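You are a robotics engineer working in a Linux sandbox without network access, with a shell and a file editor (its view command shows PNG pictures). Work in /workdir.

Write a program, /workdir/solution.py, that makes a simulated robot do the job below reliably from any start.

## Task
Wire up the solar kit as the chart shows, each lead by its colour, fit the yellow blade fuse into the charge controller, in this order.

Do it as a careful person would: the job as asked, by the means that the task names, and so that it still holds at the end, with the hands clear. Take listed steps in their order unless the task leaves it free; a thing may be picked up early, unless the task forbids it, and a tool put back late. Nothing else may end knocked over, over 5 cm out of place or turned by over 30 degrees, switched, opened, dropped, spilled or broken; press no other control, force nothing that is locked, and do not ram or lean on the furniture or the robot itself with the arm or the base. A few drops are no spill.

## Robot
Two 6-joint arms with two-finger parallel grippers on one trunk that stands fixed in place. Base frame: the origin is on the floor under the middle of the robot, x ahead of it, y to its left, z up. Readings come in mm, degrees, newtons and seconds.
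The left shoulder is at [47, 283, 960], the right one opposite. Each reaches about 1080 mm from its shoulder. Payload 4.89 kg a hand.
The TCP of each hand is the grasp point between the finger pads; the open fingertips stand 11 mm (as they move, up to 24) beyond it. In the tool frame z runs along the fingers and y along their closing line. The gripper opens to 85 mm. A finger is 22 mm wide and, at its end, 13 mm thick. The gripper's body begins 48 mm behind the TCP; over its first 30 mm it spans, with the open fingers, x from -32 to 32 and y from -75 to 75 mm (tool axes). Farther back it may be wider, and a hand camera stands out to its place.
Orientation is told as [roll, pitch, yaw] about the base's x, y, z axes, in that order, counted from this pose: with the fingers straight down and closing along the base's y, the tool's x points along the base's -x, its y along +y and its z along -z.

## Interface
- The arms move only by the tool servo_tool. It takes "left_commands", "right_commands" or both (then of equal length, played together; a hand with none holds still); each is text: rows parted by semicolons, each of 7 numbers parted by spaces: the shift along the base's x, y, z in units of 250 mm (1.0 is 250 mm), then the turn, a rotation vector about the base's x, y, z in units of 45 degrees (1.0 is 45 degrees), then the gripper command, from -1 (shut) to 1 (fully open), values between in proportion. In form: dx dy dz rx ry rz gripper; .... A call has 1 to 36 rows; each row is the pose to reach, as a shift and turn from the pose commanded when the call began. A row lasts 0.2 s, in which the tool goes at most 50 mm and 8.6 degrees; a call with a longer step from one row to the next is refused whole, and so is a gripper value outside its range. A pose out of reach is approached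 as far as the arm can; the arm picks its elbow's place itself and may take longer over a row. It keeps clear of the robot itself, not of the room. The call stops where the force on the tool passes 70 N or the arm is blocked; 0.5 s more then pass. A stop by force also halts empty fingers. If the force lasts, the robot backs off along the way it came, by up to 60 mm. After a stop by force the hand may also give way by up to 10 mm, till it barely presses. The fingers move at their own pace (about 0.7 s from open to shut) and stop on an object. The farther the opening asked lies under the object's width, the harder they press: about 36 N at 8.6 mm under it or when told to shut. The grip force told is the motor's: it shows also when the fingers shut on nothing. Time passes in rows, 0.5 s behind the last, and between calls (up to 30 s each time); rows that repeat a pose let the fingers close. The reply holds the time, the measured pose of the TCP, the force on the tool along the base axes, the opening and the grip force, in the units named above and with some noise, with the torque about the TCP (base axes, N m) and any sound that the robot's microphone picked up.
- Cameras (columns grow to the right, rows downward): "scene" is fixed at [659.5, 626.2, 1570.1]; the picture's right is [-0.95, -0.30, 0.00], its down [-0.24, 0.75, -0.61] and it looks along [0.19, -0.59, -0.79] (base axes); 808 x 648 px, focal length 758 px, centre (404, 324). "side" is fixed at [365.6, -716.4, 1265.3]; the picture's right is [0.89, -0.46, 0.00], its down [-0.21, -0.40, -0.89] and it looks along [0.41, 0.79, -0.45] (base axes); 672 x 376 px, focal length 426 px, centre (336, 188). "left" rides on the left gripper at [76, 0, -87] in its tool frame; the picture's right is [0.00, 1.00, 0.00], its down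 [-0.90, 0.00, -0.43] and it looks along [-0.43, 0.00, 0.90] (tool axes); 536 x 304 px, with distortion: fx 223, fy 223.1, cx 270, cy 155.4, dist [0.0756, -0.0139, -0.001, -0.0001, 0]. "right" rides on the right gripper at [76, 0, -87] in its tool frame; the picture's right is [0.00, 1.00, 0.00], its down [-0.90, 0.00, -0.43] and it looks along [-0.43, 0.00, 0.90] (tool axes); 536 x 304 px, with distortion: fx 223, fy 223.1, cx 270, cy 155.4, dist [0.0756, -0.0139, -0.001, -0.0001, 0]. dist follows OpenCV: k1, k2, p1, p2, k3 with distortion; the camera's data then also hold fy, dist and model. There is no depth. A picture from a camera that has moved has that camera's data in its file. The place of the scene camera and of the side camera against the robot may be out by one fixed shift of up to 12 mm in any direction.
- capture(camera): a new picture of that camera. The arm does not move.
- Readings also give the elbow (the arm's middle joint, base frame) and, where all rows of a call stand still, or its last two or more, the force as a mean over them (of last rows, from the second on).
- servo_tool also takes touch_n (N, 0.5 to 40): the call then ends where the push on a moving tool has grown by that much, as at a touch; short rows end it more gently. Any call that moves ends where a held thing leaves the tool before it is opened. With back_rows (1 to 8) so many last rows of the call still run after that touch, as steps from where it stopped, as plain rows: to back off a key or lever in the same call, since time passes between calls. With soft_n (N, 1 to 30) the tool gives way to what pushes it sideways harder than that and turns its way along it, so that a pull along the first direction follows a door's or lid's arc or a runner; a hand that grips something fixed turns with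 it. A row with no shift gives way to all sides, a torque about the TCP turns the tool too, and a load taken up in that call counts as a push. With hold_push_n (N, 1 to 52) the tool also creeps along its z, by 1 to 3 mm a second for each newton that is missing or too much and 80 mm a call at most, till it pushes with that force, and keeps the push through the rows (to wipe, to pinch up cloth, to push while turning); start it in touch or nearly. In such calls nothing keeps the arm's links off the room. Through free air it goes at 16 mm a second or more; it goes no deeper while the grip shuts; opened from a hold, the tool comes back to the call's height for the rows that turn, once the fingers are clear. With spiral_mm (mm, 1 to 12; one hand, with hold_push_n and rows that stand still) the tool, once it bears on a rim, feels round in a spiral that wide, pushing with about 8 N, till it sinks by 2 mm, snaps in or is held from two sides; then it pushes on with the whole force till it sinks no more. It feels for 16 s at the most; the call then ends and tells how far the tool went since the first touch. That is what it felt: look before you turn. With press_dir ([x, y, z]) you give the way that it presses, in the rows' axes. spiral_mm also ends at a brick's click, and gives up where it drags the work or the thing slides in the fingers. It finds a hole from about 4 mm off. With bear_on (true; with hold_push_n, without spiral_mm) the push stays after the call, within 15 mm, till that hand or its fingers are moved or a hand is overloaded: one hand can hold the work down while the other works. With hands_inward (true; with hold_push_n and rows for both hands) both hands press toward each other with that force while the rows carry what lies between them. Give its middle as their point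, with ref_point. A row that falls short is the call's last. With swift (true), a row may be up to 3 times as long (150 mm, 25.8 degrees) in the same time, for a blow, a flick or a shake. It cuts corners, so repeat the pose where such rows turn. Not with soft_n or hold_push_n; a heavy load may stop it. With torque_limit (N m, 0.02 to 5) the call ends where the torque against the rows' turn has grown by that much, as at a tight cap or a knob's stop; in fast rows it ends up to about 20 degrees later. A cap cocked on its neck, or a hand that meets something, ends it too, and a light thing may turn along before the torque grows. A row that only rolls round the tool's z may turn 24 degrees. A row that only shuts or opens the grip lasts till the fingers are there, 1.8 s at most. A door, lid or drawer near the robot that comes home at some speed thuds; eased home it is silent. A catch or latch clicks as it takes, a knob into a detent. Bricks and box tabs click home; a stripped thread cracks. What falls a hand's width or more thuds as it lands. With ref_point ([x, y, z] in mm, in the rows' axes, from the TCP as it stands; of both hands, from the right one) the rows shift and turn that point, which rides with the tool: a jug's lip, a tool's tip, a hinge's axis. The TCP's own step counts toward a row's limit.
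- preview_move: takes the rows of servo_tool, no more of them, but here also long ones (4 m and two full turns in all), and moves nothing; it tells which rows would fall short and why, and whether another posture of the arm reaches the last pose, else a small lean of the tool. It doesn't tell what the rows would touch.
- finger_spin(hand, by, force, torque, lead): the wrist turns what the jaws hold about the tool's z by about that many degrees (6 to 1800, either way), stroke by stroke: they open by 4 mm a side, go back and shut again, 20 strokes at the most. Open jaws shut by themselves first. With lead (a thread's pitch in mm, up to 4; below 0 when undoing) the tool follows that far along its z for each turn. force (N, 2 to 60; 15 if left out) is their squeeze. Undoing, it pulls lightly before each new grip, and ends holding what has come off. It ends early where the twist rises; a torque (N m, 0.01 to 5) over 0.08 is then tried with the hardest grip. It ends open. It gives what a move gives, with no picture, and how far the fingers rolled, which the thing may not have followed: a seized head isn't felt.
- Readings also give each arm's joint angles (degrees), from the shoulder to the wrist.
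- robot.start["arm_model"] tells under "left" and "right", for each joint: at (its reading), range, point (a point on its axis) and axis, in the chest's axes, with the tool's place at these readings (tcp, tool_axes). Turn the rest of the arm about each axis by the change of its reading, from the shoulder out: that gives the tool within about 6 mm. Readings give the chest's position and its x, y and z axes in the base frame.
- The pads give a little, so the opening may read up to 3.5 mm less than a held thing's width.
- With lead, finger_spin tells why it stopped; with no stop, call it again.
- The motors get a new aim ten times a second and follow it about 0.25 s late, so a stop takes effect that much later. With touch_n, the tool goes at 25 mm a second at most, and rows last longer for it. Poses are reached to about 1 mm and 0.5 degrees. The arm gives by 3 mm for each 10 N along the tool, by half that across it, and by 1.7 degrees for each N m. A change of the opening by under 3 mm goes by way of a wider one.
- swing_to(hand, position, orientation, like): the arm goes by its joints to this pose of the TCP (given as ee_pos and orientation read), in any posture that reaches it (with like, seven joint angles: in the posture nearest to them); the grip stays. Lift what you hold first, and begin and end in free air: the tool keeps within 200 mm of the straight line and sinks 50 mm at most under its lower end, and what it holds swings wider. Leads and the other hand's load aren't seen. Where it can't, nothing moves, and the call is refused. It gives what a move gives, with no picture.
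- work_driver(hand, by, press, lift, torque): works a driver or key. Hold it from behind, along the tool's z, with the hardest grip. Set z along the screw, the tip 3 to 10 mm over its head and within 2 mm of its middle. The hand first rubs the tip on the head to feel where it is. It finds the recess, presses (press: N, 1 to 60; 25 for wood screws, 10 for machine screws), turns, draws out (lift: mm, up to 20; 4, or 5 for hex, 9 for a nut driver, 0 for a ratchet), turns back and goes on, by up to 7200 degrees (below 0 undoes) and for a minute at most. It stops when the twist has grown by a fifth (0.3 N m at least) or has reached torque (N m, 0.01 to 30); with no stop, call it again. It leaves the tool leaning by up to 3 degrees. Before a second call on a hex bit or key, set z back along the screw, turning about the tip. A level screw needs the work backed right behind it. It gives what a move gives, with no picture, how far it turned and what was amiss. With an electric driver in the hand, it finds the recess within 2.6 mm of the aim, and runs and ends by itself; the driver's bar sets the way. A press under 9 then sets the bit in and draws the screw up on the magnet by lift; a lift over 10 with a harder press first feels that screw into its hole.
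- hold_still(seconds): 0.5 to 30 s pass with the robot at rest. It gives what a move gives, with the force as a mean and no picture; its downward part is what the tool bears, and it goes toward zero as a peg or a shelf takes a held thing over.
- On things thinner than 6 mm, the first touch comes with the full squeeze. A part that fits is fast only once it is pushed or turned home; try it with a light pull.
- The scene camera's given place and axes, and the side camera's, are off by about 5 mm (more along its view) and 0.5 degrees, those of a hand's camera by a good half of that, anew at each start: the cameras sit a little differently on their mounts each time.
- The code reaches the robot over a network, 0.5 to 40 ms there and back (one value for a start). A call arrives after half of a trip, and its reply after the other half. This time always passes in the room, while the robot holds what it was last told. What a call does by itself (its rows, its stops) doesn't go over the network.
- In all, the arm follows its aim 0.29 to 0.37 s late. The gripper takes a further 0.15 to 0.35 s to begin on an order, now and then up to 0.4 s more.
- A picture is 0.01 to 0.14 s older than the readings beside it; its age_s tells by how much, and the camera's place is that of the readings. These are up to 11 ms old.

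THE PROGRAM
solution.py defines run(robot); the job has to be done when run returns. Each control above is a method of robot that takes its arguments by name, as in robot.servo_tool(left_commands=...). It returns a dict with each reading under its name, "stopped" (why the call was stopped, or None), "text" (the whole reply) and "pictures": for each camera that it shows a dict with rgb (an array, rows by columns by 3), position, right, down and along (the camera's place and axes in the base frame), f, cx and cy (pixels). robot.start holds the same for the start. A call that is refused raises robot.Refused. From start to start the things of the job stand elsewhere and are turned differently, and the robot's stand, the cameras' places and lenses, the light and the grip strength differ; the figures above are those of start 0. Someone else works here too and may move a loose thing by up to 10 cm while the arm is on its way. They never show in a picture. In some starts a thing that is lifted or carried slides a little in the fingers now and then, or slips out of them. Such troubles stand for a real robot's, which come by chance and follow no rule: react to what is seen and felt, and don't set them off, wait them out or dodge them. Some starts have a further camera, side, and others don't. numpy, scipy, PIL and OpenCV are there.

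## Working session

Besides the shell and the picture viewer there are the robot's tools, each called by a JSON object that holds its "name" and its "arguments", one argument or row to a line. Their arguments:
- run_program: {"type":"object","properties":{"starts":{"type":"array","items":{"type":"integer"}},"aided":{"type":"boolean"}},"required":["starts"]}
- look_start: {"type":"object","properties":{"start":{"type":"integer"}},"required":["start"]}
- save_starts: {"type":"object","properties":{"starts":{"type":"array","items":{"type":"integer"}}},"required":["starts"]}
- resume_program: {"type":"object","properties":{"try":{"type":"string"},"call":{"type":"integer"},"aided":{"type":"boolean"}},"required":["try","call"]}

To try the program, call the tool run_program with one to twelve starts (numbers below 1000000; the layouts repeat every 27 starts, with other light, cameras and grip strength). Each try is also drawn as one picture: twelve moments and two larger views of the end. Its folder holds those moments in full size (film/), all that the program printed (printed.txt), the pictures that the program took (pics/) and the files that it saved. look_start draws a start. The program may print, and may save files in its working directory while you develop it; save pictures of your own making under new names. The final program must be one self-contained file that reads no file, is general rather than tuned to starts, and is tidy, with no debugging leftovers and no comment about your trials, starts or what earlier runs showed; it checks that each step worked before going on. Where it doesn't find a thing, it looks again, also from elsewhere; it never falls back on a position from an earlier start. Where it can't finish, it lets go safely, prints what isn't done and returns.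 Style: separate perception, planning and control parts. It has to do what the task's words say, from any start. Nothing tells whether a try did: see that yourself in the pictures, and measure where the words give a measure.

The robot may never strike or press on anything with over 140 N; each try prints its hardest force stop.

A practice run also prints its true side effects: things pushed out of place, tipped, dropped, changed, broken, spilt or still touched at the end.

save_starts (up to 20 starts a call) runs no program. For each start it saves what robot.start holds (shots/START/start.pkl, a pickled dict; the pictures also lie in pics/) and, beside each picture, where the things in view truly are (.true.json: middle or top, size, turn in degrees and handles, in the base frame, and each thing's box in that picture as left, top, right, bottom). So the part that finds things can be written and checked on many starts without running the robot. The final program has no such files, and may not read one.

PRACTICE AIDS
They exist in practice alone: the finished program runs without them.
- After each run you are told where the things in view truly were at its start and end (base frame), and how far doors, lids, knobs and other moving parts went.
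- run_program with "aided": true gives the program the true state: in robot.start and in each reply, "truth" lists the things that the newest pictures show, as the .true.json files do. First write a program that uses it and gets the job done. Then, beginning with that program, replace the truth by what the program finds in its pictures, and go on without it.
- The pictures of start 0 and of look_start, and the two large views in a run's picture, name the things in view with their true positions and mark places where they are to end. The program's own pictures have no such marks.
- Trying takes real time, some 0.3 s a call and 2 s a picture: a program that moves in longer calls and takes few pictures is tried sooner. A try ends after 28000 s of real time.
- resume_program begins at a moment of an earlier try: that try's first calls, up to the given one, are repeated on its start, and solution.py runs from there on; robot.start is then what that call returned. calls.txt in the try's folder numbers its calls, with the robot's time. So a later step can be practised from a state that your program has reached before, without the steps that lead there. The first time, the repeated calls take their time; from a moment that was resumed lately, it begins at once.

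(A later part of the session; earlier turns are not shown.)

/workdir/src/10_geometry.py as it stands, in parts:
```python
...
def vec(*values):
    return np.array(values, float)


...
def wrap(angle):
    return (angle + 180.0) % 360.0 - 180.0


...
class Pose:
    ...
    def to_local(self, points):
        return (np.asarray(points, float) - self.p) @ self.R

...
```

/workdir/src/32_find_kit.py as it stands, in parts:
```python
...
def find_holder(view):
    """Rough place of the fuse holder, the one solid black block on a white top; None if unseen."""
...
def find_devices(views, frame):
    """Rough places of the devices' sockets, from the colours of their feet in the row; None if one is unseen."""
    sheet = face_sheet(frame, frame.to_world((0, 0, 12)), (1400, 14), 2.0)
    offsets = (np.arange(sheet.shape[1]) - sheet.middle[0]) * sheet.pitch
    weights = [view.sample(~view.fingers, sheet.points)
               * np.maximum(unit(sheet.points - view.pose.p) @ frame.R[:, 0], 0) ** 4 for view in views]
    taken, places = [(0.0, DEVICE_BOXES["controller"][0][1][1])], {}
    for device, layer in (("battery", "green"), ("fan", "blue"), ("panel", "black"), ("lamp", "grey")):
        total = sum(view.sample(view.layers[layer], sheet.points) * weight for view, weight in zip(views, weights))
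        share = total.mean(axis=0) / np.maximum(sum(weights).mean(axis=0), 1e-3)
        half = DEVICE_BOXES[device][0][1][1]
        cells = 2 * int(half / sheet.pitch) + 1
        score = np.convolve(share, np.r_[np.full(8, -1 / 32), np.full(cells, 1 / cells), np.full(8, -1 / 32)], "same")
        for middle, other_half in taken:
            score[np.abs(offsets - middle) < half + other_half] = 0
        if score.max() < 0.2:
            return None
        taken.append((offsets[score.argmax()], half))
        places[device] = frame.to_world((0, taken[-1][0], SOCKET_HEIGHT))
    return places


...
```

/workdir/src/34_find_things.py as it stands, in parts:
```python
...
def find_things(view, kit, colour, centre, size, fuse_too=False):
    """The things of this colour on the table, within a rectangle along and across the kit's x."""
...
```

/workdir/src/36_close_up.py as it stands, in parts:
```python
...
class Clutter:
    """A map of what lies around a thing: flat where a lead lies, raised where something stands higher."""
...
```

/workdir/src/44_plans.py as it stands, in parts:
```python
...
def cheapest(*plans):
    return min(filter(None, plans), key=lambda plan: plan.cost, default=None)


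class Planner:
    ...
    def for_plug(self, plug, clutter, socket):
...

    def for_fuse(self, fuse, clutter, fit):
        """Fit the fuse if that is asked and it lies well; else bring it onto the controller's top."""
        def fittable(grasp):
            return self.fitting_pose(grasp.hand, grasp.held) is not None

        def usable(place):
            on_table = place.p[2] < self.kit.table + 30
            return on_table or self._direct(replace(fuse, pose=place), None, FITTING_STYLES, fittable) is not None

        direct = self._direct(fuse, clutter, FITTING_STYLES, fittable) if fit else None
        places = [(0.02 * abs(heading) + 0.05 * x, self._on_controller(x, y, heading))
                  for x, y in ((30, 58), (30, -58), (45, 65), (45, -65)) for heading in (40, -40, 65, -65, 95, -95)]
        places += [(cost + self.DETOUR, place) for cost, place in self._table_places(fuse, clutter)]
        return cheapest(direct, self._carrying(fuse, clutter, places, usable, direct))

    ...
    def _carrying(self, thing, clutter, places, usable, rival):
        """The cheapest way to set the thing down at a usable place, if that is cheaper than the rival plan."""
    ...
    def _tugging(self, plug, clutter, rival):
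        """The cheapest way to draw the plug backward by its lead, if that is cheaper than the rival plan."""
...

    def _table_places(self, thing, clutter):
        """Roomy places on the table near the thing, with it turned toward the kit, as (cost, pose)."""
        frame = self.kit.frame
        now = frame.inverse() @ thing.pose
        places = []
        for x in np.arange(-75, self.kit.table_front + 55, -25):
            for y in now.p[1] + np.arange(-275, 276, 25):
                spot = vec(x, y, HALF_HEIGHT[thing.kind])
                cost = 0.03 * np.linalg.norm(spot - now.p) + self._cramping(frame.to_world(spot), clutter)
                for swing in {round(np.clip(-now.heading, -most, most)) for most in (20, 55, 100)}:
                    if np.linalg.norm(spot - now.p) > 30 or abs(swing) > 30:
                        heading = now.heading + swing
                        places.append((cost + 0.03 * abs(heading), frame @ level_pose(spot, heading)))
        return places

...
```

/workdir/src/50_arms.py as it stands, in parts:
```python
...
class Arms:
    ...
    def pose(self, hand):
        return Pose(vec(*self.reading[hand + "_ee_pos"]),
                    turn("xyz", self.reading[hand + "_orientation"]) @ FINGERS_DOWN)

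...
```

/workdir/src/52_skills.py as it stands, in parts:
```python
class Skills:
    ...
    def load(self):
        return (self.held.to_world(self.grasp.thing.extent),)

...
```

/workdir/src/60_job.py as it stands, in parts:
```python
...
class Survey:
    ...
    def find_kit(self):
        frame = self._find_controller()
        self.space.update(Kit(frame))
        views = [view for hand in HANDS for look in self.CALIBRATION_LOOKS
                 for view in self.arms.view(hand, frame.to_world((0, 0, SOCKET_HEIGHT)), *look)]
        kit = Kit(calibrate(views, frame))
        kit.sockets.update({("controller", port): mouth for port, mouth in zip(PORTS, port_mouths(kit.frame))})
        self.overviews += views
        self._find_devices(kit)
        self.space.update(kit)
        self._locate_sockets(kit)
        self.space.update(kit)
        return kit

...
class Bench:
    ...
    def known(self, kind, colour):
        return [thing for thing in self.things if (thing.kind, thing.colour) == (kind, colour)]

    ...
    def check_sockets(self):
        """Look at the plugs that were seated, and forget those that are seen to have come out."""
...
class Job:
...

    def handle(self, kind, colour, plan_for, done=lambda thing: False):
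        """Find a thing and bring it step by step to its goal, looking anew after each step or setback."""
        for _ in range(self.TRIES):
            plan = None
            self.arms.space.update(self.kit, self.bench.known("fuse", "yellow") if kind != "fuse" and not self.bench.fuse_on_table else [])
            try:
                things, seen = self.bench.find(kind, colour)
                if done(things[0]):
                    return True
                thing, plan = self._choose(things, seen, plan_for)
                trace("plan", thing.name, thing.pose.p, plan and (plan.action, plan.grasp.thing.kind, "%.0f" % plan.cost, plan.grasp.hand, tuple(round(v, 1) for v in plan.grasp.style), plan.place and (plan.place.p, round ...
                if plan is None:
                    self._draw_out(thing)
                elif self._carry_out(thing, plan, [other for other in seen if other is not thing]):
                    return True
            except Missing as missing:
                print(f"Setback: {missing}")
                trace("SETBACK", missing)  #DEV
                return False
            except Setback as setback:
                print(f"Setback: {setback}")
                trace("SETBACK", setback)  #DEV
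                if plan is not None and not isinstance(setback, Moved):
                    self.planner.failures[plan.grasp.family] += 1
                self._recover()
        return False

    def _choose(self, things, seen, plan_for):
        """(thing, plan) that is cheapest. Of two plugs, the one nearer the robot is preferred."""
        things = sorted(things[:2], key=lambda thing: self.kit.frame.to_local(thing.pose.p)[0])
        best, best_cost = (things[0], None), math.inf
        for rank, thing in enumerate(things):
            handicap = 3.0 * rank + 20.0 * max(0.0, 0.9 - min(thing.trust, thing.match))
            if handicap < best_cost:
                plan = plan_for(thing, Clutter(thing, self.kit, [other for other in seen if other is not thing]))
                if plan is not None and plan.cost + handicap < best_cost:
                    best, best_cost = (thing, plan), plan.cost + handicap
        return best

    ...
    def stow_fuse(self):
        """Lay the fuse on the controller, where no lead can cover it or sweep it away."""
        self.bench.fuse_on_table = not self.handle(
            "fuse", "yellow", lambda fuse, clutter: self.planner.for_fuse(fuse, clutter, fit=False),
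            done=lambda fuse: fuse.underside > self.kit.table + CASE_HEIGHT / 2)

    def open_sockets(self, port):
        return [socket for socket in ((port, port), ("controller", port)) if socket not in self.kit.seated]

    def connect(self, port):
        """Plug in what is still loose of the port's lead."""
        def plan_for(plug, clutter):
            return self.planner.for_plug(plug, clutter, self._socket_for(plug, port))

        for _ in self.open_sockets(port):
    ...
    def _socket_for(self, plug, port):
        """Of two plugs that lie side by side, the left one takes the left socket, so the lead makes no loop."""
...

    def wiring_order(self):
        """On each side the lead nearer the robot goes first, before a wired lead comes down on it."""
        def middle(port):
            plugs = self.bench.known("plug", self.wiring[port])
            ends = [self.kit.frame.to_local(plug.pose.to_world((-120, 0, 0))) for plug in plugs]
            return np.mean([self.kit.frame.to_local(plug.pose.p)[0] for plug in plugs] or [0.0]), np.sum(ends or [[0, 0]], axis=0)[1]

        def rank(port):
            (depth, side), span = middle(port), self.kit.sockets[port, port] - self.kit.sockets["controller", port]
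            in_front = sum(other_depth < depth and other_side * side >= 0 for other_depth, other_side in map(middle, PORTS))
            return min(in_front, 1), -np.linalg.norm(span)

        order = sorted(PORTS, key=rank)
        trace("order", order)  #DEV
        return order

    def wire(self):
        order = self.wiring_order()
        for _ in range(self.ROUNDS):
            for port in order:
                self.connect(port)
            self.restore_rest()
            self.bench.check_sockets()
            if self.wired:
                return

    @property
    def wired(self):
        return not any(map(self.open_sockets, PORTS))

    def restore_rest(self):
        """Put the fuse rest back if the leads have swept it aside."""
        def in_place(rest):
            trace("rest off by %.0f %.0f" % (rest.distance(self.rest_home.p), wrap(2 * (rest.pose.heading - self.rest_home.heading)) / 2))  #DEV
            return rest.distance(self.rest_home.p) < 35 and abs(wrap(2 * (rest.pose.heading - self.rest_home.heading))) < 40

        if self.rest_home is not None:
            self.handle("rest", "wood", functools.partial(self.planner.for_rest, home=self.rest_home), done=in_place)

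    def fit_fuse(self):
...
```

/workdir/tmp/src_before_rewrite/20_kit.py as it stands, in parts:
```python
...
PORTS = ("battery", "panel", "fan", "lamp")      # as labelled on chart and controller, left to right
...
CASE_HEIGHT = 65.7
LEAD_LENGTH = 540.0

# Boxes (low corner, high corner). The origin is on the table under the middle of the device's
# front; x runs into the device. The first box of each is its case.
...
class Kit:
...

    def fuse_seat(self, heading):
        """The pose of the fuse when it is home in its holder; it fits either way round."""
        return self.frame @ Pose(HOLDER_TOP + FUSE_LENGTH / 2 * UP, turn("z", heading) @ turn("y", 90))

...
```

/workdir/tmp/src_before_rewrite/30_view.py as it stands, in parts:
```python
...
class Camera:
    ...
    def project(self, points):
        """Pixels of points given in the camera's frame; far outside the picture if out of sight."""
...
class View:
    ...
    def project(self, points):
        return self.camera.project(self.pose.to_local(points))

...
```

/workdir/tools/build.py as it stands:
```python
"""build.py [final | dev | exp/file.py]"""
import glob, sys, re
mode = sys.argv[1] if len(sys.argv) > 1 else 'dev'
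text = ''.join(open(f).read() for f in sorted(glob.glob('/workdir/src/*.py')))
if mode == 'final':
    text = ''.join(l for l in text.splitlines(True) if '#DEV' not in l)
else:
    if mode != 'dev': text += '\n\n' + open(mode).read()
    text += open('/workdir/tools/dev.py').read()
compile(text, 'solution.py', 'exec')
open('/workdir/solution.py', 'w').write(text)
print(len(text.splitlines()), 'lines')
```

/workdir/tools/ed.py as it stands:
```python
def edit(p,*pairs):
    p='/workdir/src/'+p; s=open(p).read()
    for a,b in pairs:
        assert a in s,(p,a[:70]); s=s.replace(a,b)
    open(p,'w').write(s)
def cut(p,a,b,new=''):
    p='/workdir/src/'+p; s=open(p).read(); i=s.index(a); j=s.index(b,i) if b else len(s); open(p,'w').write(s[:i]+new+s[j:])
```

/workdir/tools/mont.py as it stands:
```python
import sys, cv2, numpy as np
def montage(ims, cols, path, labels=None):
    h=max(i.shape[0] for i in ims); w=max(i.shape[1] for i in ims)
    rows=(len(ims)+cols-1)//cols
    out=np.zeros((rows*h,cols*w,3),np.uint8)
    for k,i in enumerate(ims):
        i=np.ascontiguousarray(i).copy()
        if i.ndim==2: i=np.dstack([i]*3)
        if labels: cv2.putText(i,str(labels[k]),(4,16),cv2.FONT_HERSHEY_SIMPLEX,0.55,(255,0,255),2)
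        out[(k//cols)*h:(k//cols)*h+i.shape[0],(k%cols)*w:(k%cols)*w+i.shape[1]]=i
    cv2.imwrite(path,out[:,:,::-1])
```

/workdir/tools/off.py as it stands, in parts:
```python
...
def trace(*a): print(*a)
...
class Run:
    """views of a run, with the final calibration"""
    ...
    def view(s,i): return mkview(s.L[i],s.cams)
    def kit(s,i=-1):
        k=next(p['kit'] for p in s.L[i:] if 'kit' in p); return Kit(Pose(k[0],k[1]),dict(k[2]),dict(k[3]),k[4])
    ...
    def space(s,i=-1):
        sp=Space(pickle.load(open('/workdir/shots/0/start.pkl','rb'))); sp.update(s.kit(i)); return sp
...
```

```bash
cd /workdir && cat > tmp/e.py <<'E'
exec(open('tools/ed.py').read())
edit('32_find_kit.py',('(1400, 14), 2.0)','(2 * LEAD_LENGTH + 120, 14), 2.0)'))
edit('60_job.py',('        self.overviews += views\n        self._find_devices','        self._find_devices'))
edit('20_kit.py',('''    def fuse_seat(self''','''    def span(self, port):
        """How far to the left of its socket on the controller the device's socket is."""
        return (self.sockets[port, port] - self.sockets["controller", port]) @ self.frame.R[:, 1]

    def depth_under(self, port, point):
        """How far the point lies inside the V that the port's stiff lead will make; negative outside it."""
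        middle = (self.sockets[port, port] + self.sockets["controller", port]) / 2
        ahead, aside, _ = (point - middle) @ self.frame.R
        arm, half = LEAD_LENGTH / 2 - STIFF_END, abs(self.span(port)) / 2
        depth = math.sqrt(max(arm ** 2 - half ** 2, 0.0))
        return (half * (ahead + STIFF_END + depth) - depth * abs(aside)) / arm

    def fuse_seat(self'''),
('LEAD_LENGTH = 540.0\n','LEAD_LENGTH = 540.0\nSTIFF_END = 45.0                                 # a seated plug\'s lead leaves the socket straight for so far\n'))
edit('44_plans.py',('''    def for_fuse(self''','''    def for_clearing(self, plug, clutter, is_clear):
        """Carry the plug to a clear place near the table's front."""
        places = [(cost + 0.03 * self.kit.frame.to_local(place.p)[0] - 0.03 * abs(wrap(place.heading - self.kit.frame.heading)), place)
                  for cost, place in self._table_places(plug, clutter, (20,)) if is_clear(place.p)]
        best = self._carrying(plug, clutter, places, lambda place: True, None) if places else None
        return cheapest(best, self._tugging(plug, clutter, best))

    def for_fuse(self'''),
('def _table_places(self, thing, clutter):','def _table_places(self, thing, clutter, swings=(20, 55, 100)):'),
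('for most in (20, 55, 100)}','for most in swings}'),
('np.arange(-275, 276, 25)','np.arange(-300, 301, 25)'))
cut('60_job.py','    def wiring_order(self):','    @property\n    def wired','''    def wiring_order(self):
        """A wired lead comes down over the loose ones. The two wide ones cover least, so they go first."""
        def plugs(port):
            return [plug.pose.p for plug in self.bench.known("plug", self.wiring[port])]

        def covering(pair):
            return sum(max(0.0, 60 + self.kit.depth_under(pair[0], point)) for point in plugs(pair[1]))

        by_span = sorted(PORTS, key=lambda port: abs(self.kit.span(port)))
        wide = min(itertools.permutations(by_span[2:]), key=covering)
        narrow = sorted(by_span[:2], key=lambda port: -np.mean([point @ self.kit.frame.R[:, 0] for point in plugs(port)] or [0]))
        trace("order", [*wide, *narrow])  #DEV
        return [*wide, *narrow]

    def put_aside(self, port, other):
        """Move the port's plugs toward their own sockets, out from where the other port's lead will come down."""
        def room(point):
            return -math.copysign(1.0, self.kit.span(other)) * (point - self.kit.sockets["controller", other]) @ self.kit.frame.R[:, 1]

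        def is_clear(point):
            return room(point) > 135 and self.kit.frame.to_local(point)[0] < -170

        self.handle("plug", self.wiring[port], functools.partial(self.planner.for_clearing, is_clear=is_clear),
                    settled=lambda plug: room(plug.pose.p) > 55, tries=4)

    def wire(self):
        order = self.wiring_order()
        for port in order[:2]:
            self.connect(port)
        self.put_aside(order[3], order[2])
        for _ in range(self.ROUNDS):
            for port in order:
                self.connect(port)
            self.restore_rest()
            self.bench.check_sockets()
            if self.wired:
                return

''')
edit('60_job.py',
('plan_for, done=lambda thing: False):','plan_for, settled=lambda thing: False, tries=TRIES):'),
('for _ in range(self.TRIES):','for _ in range(tries):'),
('''                if done(things[0]):
''','''                things = [thing for thing in things[:2 if kind == "plug" else 1] if not settled(thing)]
                if not things:
'''),
('things = sorted(things[:2], key','things = sorted(things, key'),
('done=lambda fuse','settled=lambda fuse'),('done=in_place','settled=in_place'),
('''            return self.planner.for_plug(plug, clutter, self._socket_for(plug, port))
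''','''            socket = self._socket_for(plug, port)
            plan = self.planner.for_plug(plug, clutter, socket)
            # The device's end goes first; the other way round the lead comes down across itself.
            return plan and replace(plan, cost=plan.cost + 12.0 * self.open_sockets(port).index(socket))
'''))
E
python3 tmp/e.py; python3 tools/build.py dev; cat tmp/pl.py; cat > tmp/ord.py <<'E'
exec(open('/workdir/tools/off.py').read())
import json
R=Run('012_start0'); kit=R.kit(); Y=kit.frame.p[1]
for s in range(27):
    T={}
    for f in glob.glob(f'shots/{s}/pics/*.true.json'):
        for t in json.load(open(f))['things']: T[t['name'],tuple(t.get('centre',[]))]=t
    T=list(T.values()); y0=[t for t in T if 'controller' in t['name'] and 'centre' in t][0]['centre'][1]
    P=lambda c:[np.array(t['centre'])+(0,Y-y0,0) for t in T if c+' barrel' in t['name']]
    f=lambda port,c:[round(kit.depth_under(port,p)) for p in P(c)]
    g=lambda v:sum(max(0,60+x) for x in v)
    a,b=f('fan','yellow'),f('panel','blue')
    print(s,'yellow under blue',a,'blue under yellow',b,'->','blue' if g(a)<=g(b) else 'YELLOW','  red under blue',f('fan','red'),'white under yellow',f('panel','white'))
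E
python3 tmp/ord.py
```

```text
2155 lines
exec(open('tools/off.py').read())
for a in sys.argv[1:]:
    name,i,c=a.split('/'); i=int(i); r=Run(name); v=r.view(i); kit=r.kit(i); sp=r.space(i); pl=Planner(sp,kit)
    t0=time.time(); F=find_things(v,kit,c,vec(*v.pose.p[:2],740)+(50,0,0),(400,560),c=='yellow')
    port=PORTS[COLOURS.index(c)] if c in COLOURS else None
    for f in F:
        t0=time.time(); cl=Clutter(f,kit,[o for o in F if o is not f])
        if f.kind=='plug': plan=pl.for_plug(f,cl,(port,port) if (port,port) not in kit.seated else ('controller',port))
        elif f.kind=='fuse': plan=pl.for_fuse(f,cl,False)
        else: plan=pl.for_rest(f,cl,level_pose(f.pose.p+(30,30,0),f.pose.heading+20))
        print(a,f.name,f.pose.p,round(f.pose.heading),'m%.2f t%.2f'%(f.match,f.trust),len(cl.stretches),plan and (plan.action,plan.grasp.thing.kind,'%.0f'%plan.cost,plan.grasp.hand,tuple(round(float(x),1) for x in plan.grasp.style),plan.place and (plan.place.p,round(plan.place.heading))),'%.1fs'%(time.time()-t0))
0 yellow under blue [-46, -3] blue under yellow [29, 69] -> blue   red under blue [102, 123] white under yellow [-103, -60]
1 yellow under blue [-72, -39] blue under yellow [50, 89] -> blue   red under blue [32, 69] white under yellow [-48, -5]
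2 yellow under blue [-70, -26] blue under yellow [8, 46] -> blue   red under blue [-19, 10] white under yellow [-105, -78]
3 yellow under blue [-44, -2] blue under yellow [-132, -89] -> YELLOW   red under blue [43, 87] white under yellow [-108, -96]
4 yellow under blue [-47, -4] blue under yellow [6, 47] -> blue   red under blue [99, 134] white under yellow [18, 52]
5 yellow under blue [-51, -27] blue under yellow [67, 106] -> blue   red under blue [30, 74] white under yellow [-161, -121]
6 yellow under blue [-122, -87] blue under yellow [-26, 8] -> blue   red under blue [46, 85] white under yellow [-70, -27]
7 yellow under blue [-110, -68] blue under yellow [31, 68] -> blue   red under blue [30, 74] white under yellow [-101, -61]
8 yellow under blue [-41, -15] blue under yellow [-1, 43] -> blue   red under blue [15, 29] white under yellow [-98, -55]
9 yellow under blue [-161, -148] blue under yellow [3, 40] -> blue   red under blue [56, 75] white under yellow [-92, -56]
10 yellow under blue [-115, -81] blue under yellow [-14, 23] -> blue   red under blue [-33, 10] white under yellow [-71, -36]
11 yellow under blue [-54, -12] blue under yellow [28, 70] -> blue   red under blue [-39, 2] white under yellow [-110, -70]
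12 yellow under blue [-106, -64] blue under yellow [15, 51] -> blue   red under blue [91, 129] white under yellow [-42, -13]
13 yellow under blue [-71, -28] blue under yellow [21, 37] -> blue   red under blue [32, 67] white under yellow [-164, -123]
14 yellow under blue [-196, -153] blue under yellow [-86, -65] -> blue   red under blue [78, 117] white under yellow [-94, -55]
15 yellow under blue [-130, -95] blue under yellow [-43, 0] -> blue   red under blue [25, 62] white under yellow [-119, -75]
16 yellow under blue [-192, -154] blue under yellow [-53, -10] -> blue   red under blue [-34, -4] white under yellow [-124, -86]
17 yellow under blue [-173, -131] blue under yellow [-1, 37] -> blue   red under blue [-34, 9] white under yellow [-42, -19]
18 yellow under blue [-107, -65] blue under yellow [16, 37] -> blue   red under blue [-58, -21] white under yellow [-160, -119]
19 yellow under blue [-86, -45] blue under yellow [76, 120] -> blue   red under blue [14, 29] white under yellow [-90, -59]
20 yellow under blue [8, 44] blue under yellow [-42, -15] -> YELLOW   red under blue [-21, 22] white under yellow [-125, -82]
21 yellow under blue [-62, -42] blue under yellow [73, 94] -> blue   red under blue [-35, 10] white under yellow [-58, -21]
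22 yellow under blue [-103, -62] blue under yellow [33, 71] -> blue   red under blue [8, 40] white under yellow [-116, -74]
23 yellow under blue [-47, -12] blue under yellow [61, 90] -> blue   red under blue [46, 71] white under yellow [-102, -62]
24 yellow under blue [-73, -48] blue under yellow [-33, -6] -> blue   red under blue [67, 107] white under yellow [-114, -70]
25 yellow under blue [-63, -50] blue under yellow [25, 59] -> blue   red under blue [-32, 9] white under yellow [-179, -149]
26 yellow under blue [-107, -67] blue under yellow [-60, -24] -> blue   red under blue [68, 104] white under yellow [-102, -78]
```

```bash
cd /workdir && cat > tmp/e.py <<'E'
exec(open('tools/ed.py').read())
edit('44_plans.py',('''[(cost + 0.03 * self.kit.frame.to_local(place.p)[0] - 0.03 * abs(wrap(place.heading - self.kit.frame.heading)), place)''','''[(cost + 0.03 * self.kit.frame.to_local(place.p)[0], place)'''))
E
python3 tmp/e.py; python3 tools/build.py dev; cat > tmp/t.py <<'E'
exec(open('tools/off.py').read())
for name,i in (('012_start0',35),('012_start12',32),('012_start17',32)):
    r=Run(name)
    i=[k for k in range(25,40) if r.L[k]['name'].endswith('find>view') and len(r.kit(k).seated)==2][0]
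    v=r.view(i); kit=r.kit(i); pl=Planner(r.space(i),kit)
    F=find_things(v,kit,'white',vec(*v.pose.p[:2],740)+(50,0,0),(400,560))
    clear=lambda p: kit.frame.to_local(p)[1]<-60 and kit.frame.to_local(p)[0]<-170
    for f in F:
        t0=time.time(); plan=pl.for_clearing(f,Clutter(f,kit,[o for o in F if o is not f]),clear)
        print(name,i,kit.frame.to_local(f.pose.p),round(f.pose.heading),plan.action,round(plan.cost),plan.grasp.hand,plan.grasp.style,kit.frame.to_local(plan.place.p),round(plan.place.heading),'%.1fs'%(time.time()-t0))
E
python3 tmp/t.py
```

```text
2155 lines
012_start0 34 [-232.7  104.     7. ] -69 carry 13 left Style(spin=0, skew=0, tilt=15, roll=0, along=0, spare=14, rise=1.5) [-250.  -71.    7.] -49 0.9s
012_start0 34 [-191.2  119.9    7. ] -69 carry 18 left Style(spin=0, skew=0, tilt=15, roll=10, along=0, spare=14, rise=1.5) [-250.   -80.1    7. ] -49 1.2s
012_start12 31 [-223.2  197.5    7. ] -97 carry 23 left Style(spin=0, skew=0, tilt=15, roll=0, along=0, spare=14, rise=4.6) [-250.   -77.5    7. ] -77 3.4s
012_start12 31 [-185.7  189.8    7. ] -102 carry 17 left Style(spin=0, skew=0, tilt=15, roll=0, along=0, spare=7, rise=1.5) [-175.   -60.2    7. ] -82 1.3s
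012_start17 31 [-179.5  170.1    7. ] -104 carry 15 left Style(spin=0, skew=0, tilt=30, roll=0, along=0, spare=14, rise=1.5) [-250.   -79.9    7. ] -84 1.0s
012_start17 31 [-219.6  186.     7. ] -105 carry 19 left Style(spin=90, skew=0, tilt=25, roll=0, along=-1, spare=12, rise=7.610229797870803) [-175.  -64.    7.] -85 4.2s
```

```bash
cd /workdir && cat > tmp/e.py <<'E'
exec(open('tools/ed.py').read())
edit('60_job.py',('''            socket = self._socket_for(plug, port)
            plan = self.planner.for_plug(plug, clutter, socket)
            # The device's end goes first; the other way round the lead comes down across itself.
            return plan and replace(plan, cost=plan.cost + 12.0 * self.open_sockets(port).index(socket))
''','''            return self.planner.for_plug(plug, clutter, self._socket_for(plug, port))
'''),
('handicap = 3.0 * rank','handicap = 14.0 * rank'),
('"""(thing, plan) that is cheapest. Of two plugs, the one nearer the robot is preferred."""','"""(thing, plan) that is cheapest. The plug nearer the robot is preferred, or the lead would cross itself."""'))
edit('44_plans.py',('clutter, (20,))','clutter, (0,))'))
E
python3 tmp/e.py; python3 tools/build.py dev; python3 tmp/t.py | cut -c1-60,120-
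```

```text
2152 lines
012_start0 34 [-232.7  104.     7. ] -69 carry 13 left Style.5) [-250.  -71.    7.] -69 0.8s
012_start0 34 [-191.2  119.9    7. ] -69 carry 18 left Style1.5) [-250.   -80.1    7. ] -69 1.1s
012_start12 31 [-223.2  197.5    7. ] -97 carry 23 left Styl4.6) [-250.   -77.5    7. ] -97 3.3s
012_start12 31 [-185.7  189.8    7. ] -102 carry 17 left Sty1.5) [-175.   -60.2    7. ] -102 1.4s
012_start17 31 [-179.5  170.1    7. ] -104 carry 15 left Sty=1.5) [-250.   -79.9    7. ] -104 1.0s
012_start17 31 [-219.6  186.     7. ] -105 carry 19 left Styse=7.610229797870803) [-175.  -64.    7.] -105 4.8s
```

{"name": "run_program", "arguments": {
  "starts": [54,62,70,71,58,75,57,73],
  "aided": true
}}

```text
start 54: the program ran to its end; ended at 860 s after 331 calls; force stops 0; side effects: none; picture: runs/013_start54/film.png
truly, at the start (base frame, mm): yellow kit lead middle [594.0, -279.0, 741.0]; yellow barrel plug middle [652.0, -128.0, 747.0], turned -18.0 degrees; yellow barrel plug middle [690.0, -149.0, 747.0], turned -15.0 degrees; red kit lead middle [806.0, -228.0, 743.0]; red barrel plug middle [851.0, -117.0, 747.0], turned 110.0 degrees; red barrel plug middle [892.0, -100.0, 747.0], turned -145.0 degrees; white kit lead middle [610.0, 312.0, 743.0]; white barrel plug middle [647.0, 154.0, 747.0], turned 137.0 degrees; white barrel plug middle [688.0, 170.0, 747.0], turned 136.0 degrees; blue kit lead middle [794.0, 314.0, 743.0]; blue barrel plug middle [813.0, 152.0, 747.0], turned 121.0 degrees; blue barrel plug middle [855.0, 163.0, 747.0], turned 101.0 degrees; yellow blade fuse middle [948.0, -106.0, 744.0], turned -126.0 degrees; charge controller middle [941.0, 50.0, 779.0], turned -90.0 degrees; fuse rest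 middle [699.0, 49.0, 748.0], turned -103.0 degrees
truly, at the end (base frame, mm): yellow kit lead middle [747.0, 225.0, 752.0]; yellow barrel plug middle [866.0, 434.0, 775.0], turned -75.0 degrees; yellow barrel plug middle [866.0, 75.0, 775.0], turned -77.0 degrees; red kit lead middle [775.0, 91.0, 763.0]; red barrel plug middle [866.0, 264.0, 775.0], turned 72.0 degrees; red barrel plug middle [868.0, 47.0, 749.0], turned -67.0 degrees; white kit lead middle [771.0, -11.0, 768.0]; white barrel plug middle [866.0, -170.0, 775.0], turned 137.0 degrees; white barrel plug middle [866.0, -25.0, 775.0], turned 89.0 degrees; blue kit lead middle [765.0, -94.0, 758.0]; blue barrel plug middle [862.0, -324.0, 775.0], turned -94.0 degrees; blue barrel plug middle [866.0, 25.0, 775.0], turned -107.0 degrees; yellow blade fuse middle [914.0, 104.0, 810.0], turned -130.0 degrees; charge controller middle [941.0, 50.0, 779.0], turned -90.0 degrees
Setback: a hand was stopped on its way: stopped in row 13 (right hand): the force on the tool changed by as much as was asked; the commanded pose now lies on the row's line, as far along as the tool got
Setback: a hand was stopped on its way: stopped in row 3 (right hand): the force on the tool changed by as much as was asked; the commanded pose now lies on the row's line, as far along as the tool got
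Setback: the red plug is out of the hands' reach
Setback: the red plug is out of the hands' reach
Setback: the red plug is out of the hands' reach
Not done: the red lead's plug in the controller; the fuse
real 1197 s, sim 860 s, 85 pics

start 62: the program ran to its end; ended at 11 s after 6 calls; force stops 1, the hardest at 70 N; side effects: none; picture: runs/013_start62/film.png
truly, at the start (base frame, mm): yellow kit lead middle [727.0, -318.0, 743.0]; yellow barrel plug middle [666.0, -168.0, 747.0], turned 105.0 degrees; yellow barrel plug middle [708.0, -157.0, 747.0], turned 90.0 degrees; red kit lead middle [870.0, -214.0, 776.0]; red barrel plug middle [804.0, -87.0, 747.0], turned 176.0 degrees; red barrel plug middle [841.0, -64.0, 747.0], turned 125.0 degrees; white kit lead middle [573.0, 298.0, 737.0]; white barrel plug middle [623.0, 144.0, 747.0], turned -137.0 degrees; white barrel plug middle [662.0, 163.0, 747.0], turned -164.0 degrees; blue kit lead middle [700.0, 259.0, 743.0]; blue barrel plug middle [768.0, 112.0, 747.0], turned 139.0 degrees; blue barrel plug middle [805.0, 136.0, 747.0], turned 119.0 degrees; yellow blade fuse middle [625.0, 25.0, 744.0], turned 70.0 degrees; charge controller middle [941.0, 0.0, 779.0], turned -90.0 degrees
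truly, at the end (base frame, mm): yellow kit lead middle [727.0, -318.0, 743.0]; yellow barrel plug middle [666.0, -168.0, 747.0], turned 105.0 degrees; yellow barrel plug middle [708.0, -157.0, 747.0], turned 90.0 degrees; red kit lead middle [870.0, -214.0, 776.0]; red barrel plug middle [804.0, -87.0, 747.0], turned 176.0 degrees; red barrel plug middle [841.0, -64.0, 747.0], turned 125.0 degrees; white kit lead middle [573.0, 298.0, 737.0]; white barrel plug middle [623.0, 144.0, 747.0], turned -137.0 degrees; white barrel plug middle [662.0, 163.0, 747.0], turned -164.0 degrees; blue kit lead middle [700.0, 259.0, 743.0]; blue barrel plug middle [768.0, 112.0, 747.0], turned 139.0 degrees; blue barrel plug middle [805.0, 136.0, 747.0], turned 119.0 degrees; yellow blade fuse middle [625.0, 25.0, 744.0], turned 70.0 degrees; charge controller middle [941.0, 0.0, 779.0], turned -90.0 degrees
Given up: a hand was stopped on its way: stopped in row 9 (right hand): the force on the tool passed its limit at 70 N (the readings are from after the stop); the commanded pose is now the measured one
Not done: the whole job
real 11 s, sim 11 s, 2 pics

start 70: the program ran to its end; ended at 707 s after 276 calls; force stops 0; side effects: none; picture: runs/013_start70/film.png
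truly, at the start (base frame, mm): yellow kit lead middle [614.0, -147.0, 743.0]; yellow barrel plug middle [620.0, 15.0, 747.0], turned 81.0 degrees; yellow barrel plug middle [663.0, 7.0, 747.0], turned 66.0 degrees; red kit lead middle [769.0, -266.0, 743.0]; red barrel plug middle [722.0, -111.0, 747.0], turned 127.0 degrees; red barrel plug middle [766.0, -104.0, 747.0], turned 76.0 degrees; white kit lead middle [713.0, 139.0, 743.0]; white barrel plug middle [715.0, -23.0, 747.0], turned 104.0 degrees; white barrel plug middle [758.0, -17.0, 747.0], turned 95.0 degrees; blue kit lead middle [778.0, 108.0, 744.0]; blue barrel plug middle [820.0, -44.0, 747.0], turned 126.0 degrees; blue barrel plug middle [861.0, -27.0, 747.0], turned 168.0 degrees; yellow blade fuse middle [899.0, -149.0, 744.0], turned -74.0 degrees; charge controller middle [941.0, 0.0, 779.0], turned -90.0 degrees
truly, at the end (base frame, mm): yellow kit lead middle [737.0, 207.0, 752.0]; yellow barrel plug middle [866.0, 385.0, 775.0], turned 64.0 degrees; yellow barrel plug middle [866.0, 25.0, 775.0], turned -40.0 degrees; red kit lead middle [715.0, 118.0, 751.0]; red barrel plug middle [866.0, 214.0, 775.0], turned 89.0 degrees; red barrel plug middle [865.0, 75.0, 774.0], turned 3.0 degrees; white kit lead middle [709.0, -161.0, 754.0]; white barrel plug middle [865.0, -220.0, 774.0], turned -169.0 degrees; white barrel plug middle [866.0, -75.0, 775.0], turned -40.0 degrees; blue kit lead middle [745.0, -208.0, 754.0]; blue barrel plug middle [865.0, -375.0, 775.0], turned -147.0 degrees; blue barrel plug middle [865.0, -26.0, 775.0], turned -70.0 degrees; yellow blade fuse middle [925.0, 0.0, 823.0], turned 90.0 degrees; charge controller middle [941.0, 0.0, 779.0], turned -90.0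 degrees
Done: the kit is wired and the fuse is fitted.
real 961 s, sim 707 s, 68 pics

start 71: the program ran to its end; ended at 982 s after 401 calls; force stops 0; side effects: none; picture: runs/013_start71/film.png
truly, at the start (base frame, mm): yellow kit lead middle [609.0, -138.0, 743.0]; yellow barrel plug middle [648.0, 19.0, 747.0], turned 21.0 degrees; yellow barrel plug middle [689.0, 3.0, 747.0], turned 22.0 degrees; red kit lead middle [672.0, -262.0, 743.0]; red barrel plug middle [724.0, -108.0, 747.0], turned 91.0 degrees; red barrel plug middle [763.0, -128.0, 747.0], turned 40.0 degrees; white kit lead middle [741.0, 327.0, 745.0]; white barrel plug middle [661.0, 187.0, 747.0], turned -144.0 degrees; white barrel plug middle [701.0, 171.0, 747.0], turned -113.0 degrees; blue kit lead middle [748.0, 293.0, 743.0]; blue barrel plug middle [753.0, 132.0, 747.0], turned -171.0 degrees; blue barrel plug middle [796.0, 138.0, 747.0], turned 149.0 degrees; yellow blade fuse middle [831.0, -35.0, 744.0], turned 125.0 degrees; charge controller middle [941.0, 0.0, 779.0], turned -90.0 degrees
truly, at the end (base frame, mm): yellow kit lead middle [736.0, 205.0, 753.0]; yellow barrel plug middle [866.0, 385.0, 775.0], turned 145.0 degrees; yellow barrel plug middle [866.0, 25.0, 775.0], turned -149.0 degrees; red kit lead middle [730.0, 80.0, 762.0]; red barrel plug middle [866.0, 215.0, 775.0], turned 88.0 degrees; red barrel plug middle [866.0, 75.0, 775.0], turned -137.0 degrees; white kit lead middle [598.0, 14.0, 721.0]; white barrel plug middle [533.0, 15.0, 603.0], turned -14.0 degrees; white barrel plug middle [538.0, 29.0, 596.0], turned -20.0 degrees; blue kit lead middle [760.0, -145.0, 756.0]; blue barrel plug middle [864.0, -374.0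, 775.0], turned -120.0 degrees; blue barrel plug middle [865.0, -25.0, 775.0], turned 130.0 degrees; yellow blade fuse middle [916.0, -52.0, 810.0], turned 128.0 degrees; charge controller middle [941.0, 0.0, 779.0], turned -90.0 degrees
Setback: the fingers shut to 0.0 mm on the blue lead
Setback: the fingers shut to 0.0 mm on the blue lead
Setback: the fingers met something above the yellow plug
Setback: no white plug was found
Setback: no white plug was found
Setback: no white plug was found
Setback: no white plug was found
Not done: the white lead's plug in the lamp; the white lead's plug in the controller; the fuse
real 1280 s, sim 982 s, 126 pics

start 58: the program ran to its end; ended at 984 s after 375 calls; force stops 0; side effects: none; picture: runs/013_start58/film.png
truly, at the start (base frame, mm): yellow kit lead middle [610.0, -372.0, 743.0]; yellow barrel plug middle [659.0, -218.0, 747.0], turned 13.0 degrees; yellow barrel plug middle [699.0, -237.0, 747.0], turned 9.0 degrees; red kit lead middle [843.0, -405.0, 743.0]; red barrel plug middle [825.0, -244.0, 747.0], turned 116.0 degrees; red barrel plug middle [869.0, -245.0, 747.0], turned 65.0 degrees; white kit lead middle [777.0, 276.0, 743.0]; white barrel plug middle [751.0, 116.0, 747.0], turned 95.0 degrees; white barrel plug middle [795.0, 115.0, 747.0], turned 75.0 degrees; blue kit lead middle [762.0, 131.0, 743.0]; blue barrel plug middle [826.0, -4.0, 747.0], turned 113.0 degrees; blue barrel plug middle [868.0, 9.0, 747.0], turned 117.0 degrees; yellow blade fuse middle [809.0, -137.0, 744.0], turned 155.0 degrees; charge controller middle [941.0, -50.0, 779.0], turned -90.0 degrees; fuse rest middle [738.0, -58.0, 748.0], turned -98.0 degrees
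truly, at the end (base frame, mm): yellow kit lead middle [771.0, 103.0, 756.0]; yellow barrel plug middle [866.0, 334.0, 775.0], turned -73.0 degrees; yellow barrel plug middle [866.0, -26.0, 775.0], turned -81.0 degrees; red kit lead middle [709.0, 97.0, 752.0]; red barrel plug middle [866.0, 165.0, 775.0], turned 89.0 degrees; red barrel plug middle [866.0, 25.0, 775.0], turned -157.0 degrees; white kit lead middle [803.0, -106.0, 782.0]; white barrel plug middle [840.0, -109.0, 757.0], turned 17.0 degrees; white barrel plug middle [865.0, -270.0, 775.0], turned -91.0 degrees; blue kit lead middle [739.0, -230.0, 753.0]; blue barrel plug middle [866.0, -425.0, 775.0], turned -100.0 degrees; blue barrel plug middle [865.0, -75.0, 774.0], turned -136.0 degrees; yellow blade fuse middle [925.0, -51.0, 823.0], turned 90.0 degrees; charge controller middle [941.0, -50.0, 779.0], turned -90.0 degrees
Setback: the yellow fuse is no longer where it was
Setback: the yellow fuse is no longer where it was
Setback: the yellow fuse is no longer where it was
Setback: the yellow fuse is no longer where it was
Setback: the yellow fuse is no longer where it was
Setback: the yellow fuse is no longer where it was
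Setback: the yellow fuse is no longer where it was
Setback: the yellow fuse is no longer where it was
Setback: the fingers met something above the red plug
Setback: the white plug would not go into its socket
Setback: the fingers shut to 21.7 mm on the yellow fuse
Done: the kit is wired and the fuse is fitted.
real 1401 s, sim 984 s, 99 pics

start 75: the program ran to its end; ended at 1077 s after 427 calls; force stops 0; side effects: none; picture: runs/013_start75/film.png
truly, at the start (base frame, mm): yellow kit lead middle [715.0, -414.0, 743.0]; yellow barrel plug middle [634.0, -274.0, 747.0], turned 114.0 degrees; yellow barrel plug middle [674.0, -257.0, 747.0], turned 153.0 degrees; red kit lead middle [722.0, -247.0, 747.0]; red barrel plug middle [803.0, -109.0, 747.0], turned 45.0 degrees; red barrel plug middle [838.0, -137.0, 747.0], turned 60.0 degrees; white kit lead middle [668.0, 227.0, 743.0]; white barrel plug middle [657.0, 65.0, 747.0], turned 101.0 degrees; white barrel plug middle [701.0, 68.0, 747.0], turned 88.0 degrees; blue kit lead middle [828.0, 211.0, 743.0]; blue barrel plug middle [818.0, 69.0, 747.0], turned 59.0 degrees; blue barrel plug middle [858.0, 50.0, 747.0], turned 69.0 degrees; yellow blade fuse middle [806.0, -50.0, 744.0], turned 134.0 degrees; charge controller middle [941.0, -100.0, 779.0], turned -90.0 degrees; fuse rest middle [700.0, -98.0, 748.0], turned -80.0 degrees
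truly, at the end (base frame, mm): yellow kit lead middle [745.0, 64.0, 758.0]; yellow barrel plug middle [862.0, 283.0, 775.0], turned 60.0 degrees; yellow barrel plug middle [866.0, -75.0, 775.0], turned -160.0 degrees; red kit lead middle [774.0, -46.0, 760.0]; red barrel plug middle [866.0, 114.0, 775.0], turned 90.0 degrees; red barrel plug middle [864.0, -26.0, 775.0], turned 97.0 degrees; white kit lead middle [762.0, -166.0, 765.0]; white barrel plug middle [866.0, -320.0, 775.0], turned -152.0 degrees; white barrel plug middle [865.0, -175.0, 775.0], turned -91.0 degrees; blue kit lead middle [739.0, -308.0, 751.0]; blue barrel plug middle [865.0, -475.0, 775.0], turned 93.0 degrees; blue barrel plug middle [865.0, -125.0, 774.0], turned -167.0 degrees; yellow blade fuse middle [925.0, -100.0, 823.0], turned 90.0 degrees; charge controller middle [941.0, -100.0, 779.0], turned -90.0 degrees
Setback: a hand was stopped on its way: stopped in row 6 (left hand): the force on the tool changed by as much as was asked; the commanded pose now lies on the row's line, as far along as the tool got
Setback: a hand was stopped on its way: stopped in row 9 (left hand): the force on the tool changed by as much as was asked; the commanded pose now lies on the row's line, as far along as the tool got
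Setback: a hand was stopped on its way: stopped in row 2 (left hand): the force on the tool changed by as much as was asked; the commanded pose now lies on the row's line, as far along as the tool got
Setback: the fingers met something above the white plug
Setback: the fingers shut to 20.0 mm on the white plug
Setback: the fingers shut to 19.8 mm on the white plug
Setback: the yellow plug has come out of the controller
Done: the kit is wired and the fuse is fitted.
real 1647 s, sim 1077 s, 99 pics

start 57: the program ran to its end; ended at 721 s after 276 calls; force stops 0; side effects: none; picture: runs/013_start57/film.png
truly, at the start (base frame, mm): yellow kit lead middle [626.0, -379.0, 743.0]; yellow barrel plug middle [660.0, -221.0, 747.0], turned 68.0 degrees; yellow barrel plug middle [702.0, -235.0, 747.0], turned 51.0 degrees; red kit lead middle [723.0, -352.0, 743.0]; red barrel plug middle [787.0, -203.0, 747.0], turned 65.0 degrees; red barrel plug middle [824.0, -226.0, 747.0], turned 23.0 degrees; white kit lead middle [758.0, 163.0, 743.0]; white barrel plug middle [646.0, 46.0, 747.0], turned 58.0 degrees; white barrel plug middle [681.0, 20.0, 747.0], turned 54.0 degrees; blue kit lead middle [667.0, 67.0, 744.0]; blue barrel plug middle [715.0, -85.0, 747.0], turned 118.0 degrees; blue barrel plug middle [755.0, -67.0, 747.0], turned 111.0 degrees; yellow blade fuse middle [619.0, -22.0, 744.0], turned -94.0 degrees; charge controller middle [941.0, -50.0, 779.0], turned -90.0 degrees
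truly, at the end (base frame, mm): yellow kit lead middle [735.0, 156.0, 753.0]; yellow barrel plug middle [866.0, 335.0, 775.0], turned 37.0 degrees; yellow barrel plug middle [866.0, -25.0, 775.0], turned 47.0 degrees; red kit lead middle [709.0, 101.0, 754.0]; red barrel plug middle [866.0, 165.0, 775.0], turned 88.0 degrees; red barrel plug middle [866.0, 25.0, 775.0], turned -38.0 degrees; white kit lead middle [720.0, -186.0, 757.0]; white barrel plug middle [865.0, -125.0, 774.0], turned 90.0 degrees; white barrel plug middle [866.0, -270.0, 775.0], turned -146.0 degrees; blue kit lead middle [731.0, -250.0, 753.0]; blue barrel plug middle [866.0, -425.0, 775.0], turned -110.0 degrees; blue barrel plug middle [866.0, -75.0, 775.0], turned 146.0 degrees; yellow blade fuse middle [925.0, -50.0, 823.0], turned 90.0 degrees; charge controller middle [941.0, -50.0, 779.0], turned -90.0 degrees
Done: the kit is wired and the fuse is fitted.
real 969 s, sim 721 s, 67 pics

start 73: the program ran to its end; ended at 955 s after 389 calls; force stops 0; side effects: none; picture: runs/013_start73/film.png
truly, at the start (base frame, mm): yellow kit lead middle [625.0, -74.0, 743.0]; yellow barrel plug middle [652.0, 86.0, 747.0], turned 74.0 degrees; yellow barrel plug middle [694.0, 73.0, 747.0], turned 58.0 degrees; red kit lead middle [835.0, -21.0, 743.0]; red barrel plug middle [808.0, 119.0, 747.0], turned 146.0 degrees; red barrel plug middle [845.0, 142.0, 747.0], turned 100.0 degrees; white kit lead middle [676.0, 497.0, 744.0]; white barrel plug middle [635.0, 341.0, 747.0], turned 146.0 degrees; white barrel plug middle [678.0, 335.0, 747.0], turned 124.0 degrees; blue kit lead middle [750.0, 530.0, 743.0]; blue barrel plug middle [814.0, 379.0, 747.0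], turned 121.0 degrees; blue barrel plug middle [850.0, 406.0, 747.0], turned 102.0 degrees; yellow blade fuse middle [864.0, 315.0, 744.0], turned -175.0 degrees; charge controller middle [941.0, 200.0, 779.0], turned -90.0 degrees
truly, at the end (base frame, mm): yellow kit lead middle [751.0, 374.0, 755.0]; yellow barrel plug middle [866.0, 584.0, 775.0], turned 20.0 degrees; yellow barrel plug middle [866.0, 224.0, 775.0], turned 86.0 degrees; red kit lead middle [716.0, 381.0, 753.0]; red barrel plug middle [866.0, 415.0, 775.0], turned 79.0 degrees; red barrel plug middle [866.0, 275.0, 775.0], turned 14.0 degrees; white kit lead middle [760.0, 129.0, 762.0]; white barrel plug middle [865.0, 125.0, 775.0], turned 79.0 degrees; white barrel plug middle [865.0, -19.0, 775.0], turned -94.0 degrees; blue kit lead middle [729.0, 13.0, 755.0]; blue barrel plug middle [863.0, -174.0, 775.0], turned 90.0 degrees; blue barrel plug middle [866.0, 175.0, 775.0], turned -15.0 degrees; yellow blade fuse middle [925.0, 199.0, 823.0], turned 90.0 degrees; charge controller middle [941.0, 200.0, 779.0], turned -90.0 degrees
Setback: the fingers shut to 21.1 mm on the yellow fuse
Setback: the fingers met something above the yellow plug
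Setback: the fingers shut to 0.0 mm on the white plug
Setback: the blue plug has come out of the controller
Done: the kit is wired and the fuse is fitted.
real 1405 s, sim 955 s, 92 pics
```

```bash
cd /workdir && cut -c1-260 runs/013_start62/trace.txt; cat > tmp/t.py <<'E'
exec(open('tools/off.py').read())
r=Run('013_start62')
ims=[]
for i in (0,1):
    v=r.view(i); h=find_holder(v); print(h)
    im=v.rgb.copy()
    if h is not None: cv2.circle(im,tuple(int(x) for x in v.project(h)),10,(255,0,255),1)
    ims.append(im[::-1,::-1].copy())
montage(ims,2,'tmp/a.png',['0','1'])
E
python3 tmp/t.py
```

```text
#1 t2.8 find_kit>_find_controller>_overview>travel L [708.4, 219.7, 1028.8] [0, -25, 0] F [0.3, 0.3, 0.1] o 27.9 g0 
#1 t2.8 find_kit>_find_controller>_overview>travel R [708.2, -220.2, 1027.8] [0, -25, 0] F [0.5, -0.1, -0.2] o 28.4 g0 
#2 pic 0 left find_kit>_find_controller>_overview
#3 pic 1 right find_kit>_find_controller>_overview
#4 t5.7 find_kit>_find_controller>view>travel L [583.4, 445.0, 1065.5] [0, -8, 0] F [0.9, -0.3, 0.4] o 27.9 g0 {'stopped': 'stopped in row 9 (right hand): the force on the tool passed its limit at 70 N (the readings are from after the stop); the commanded pose
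#4 t5.7 find_kit>_find_controller>view>travel R [916.6, -325.9, 958.7] [0, -40, 0] F [-3.5, -0.9, 1.2] o 28.4 g1 {'stopped': 'stopped in row 9 (right hand): the force on the tool passed its limit at 70 N (the readings are from after the stop); the commanded po
#5 t7.8 withdraw>travel L [529.8, 549.2, 1079.1] [0, 0, 0] F [0.2, 0.6, 0.3] o 27.9 g0 {'stops so far': '1, the hardest at 70 N'}
#6 t11.4 withdraw>travel R [530.4, -547.0, 1080.6] [0, 0, 0] F [0.2, -0.5, -1.4] o 28.3 g0 {'stops so far': '1, the hardest at 70 N'}
[1351.7 -423.4  809.6]
[925.5   3.1 809.6]
```

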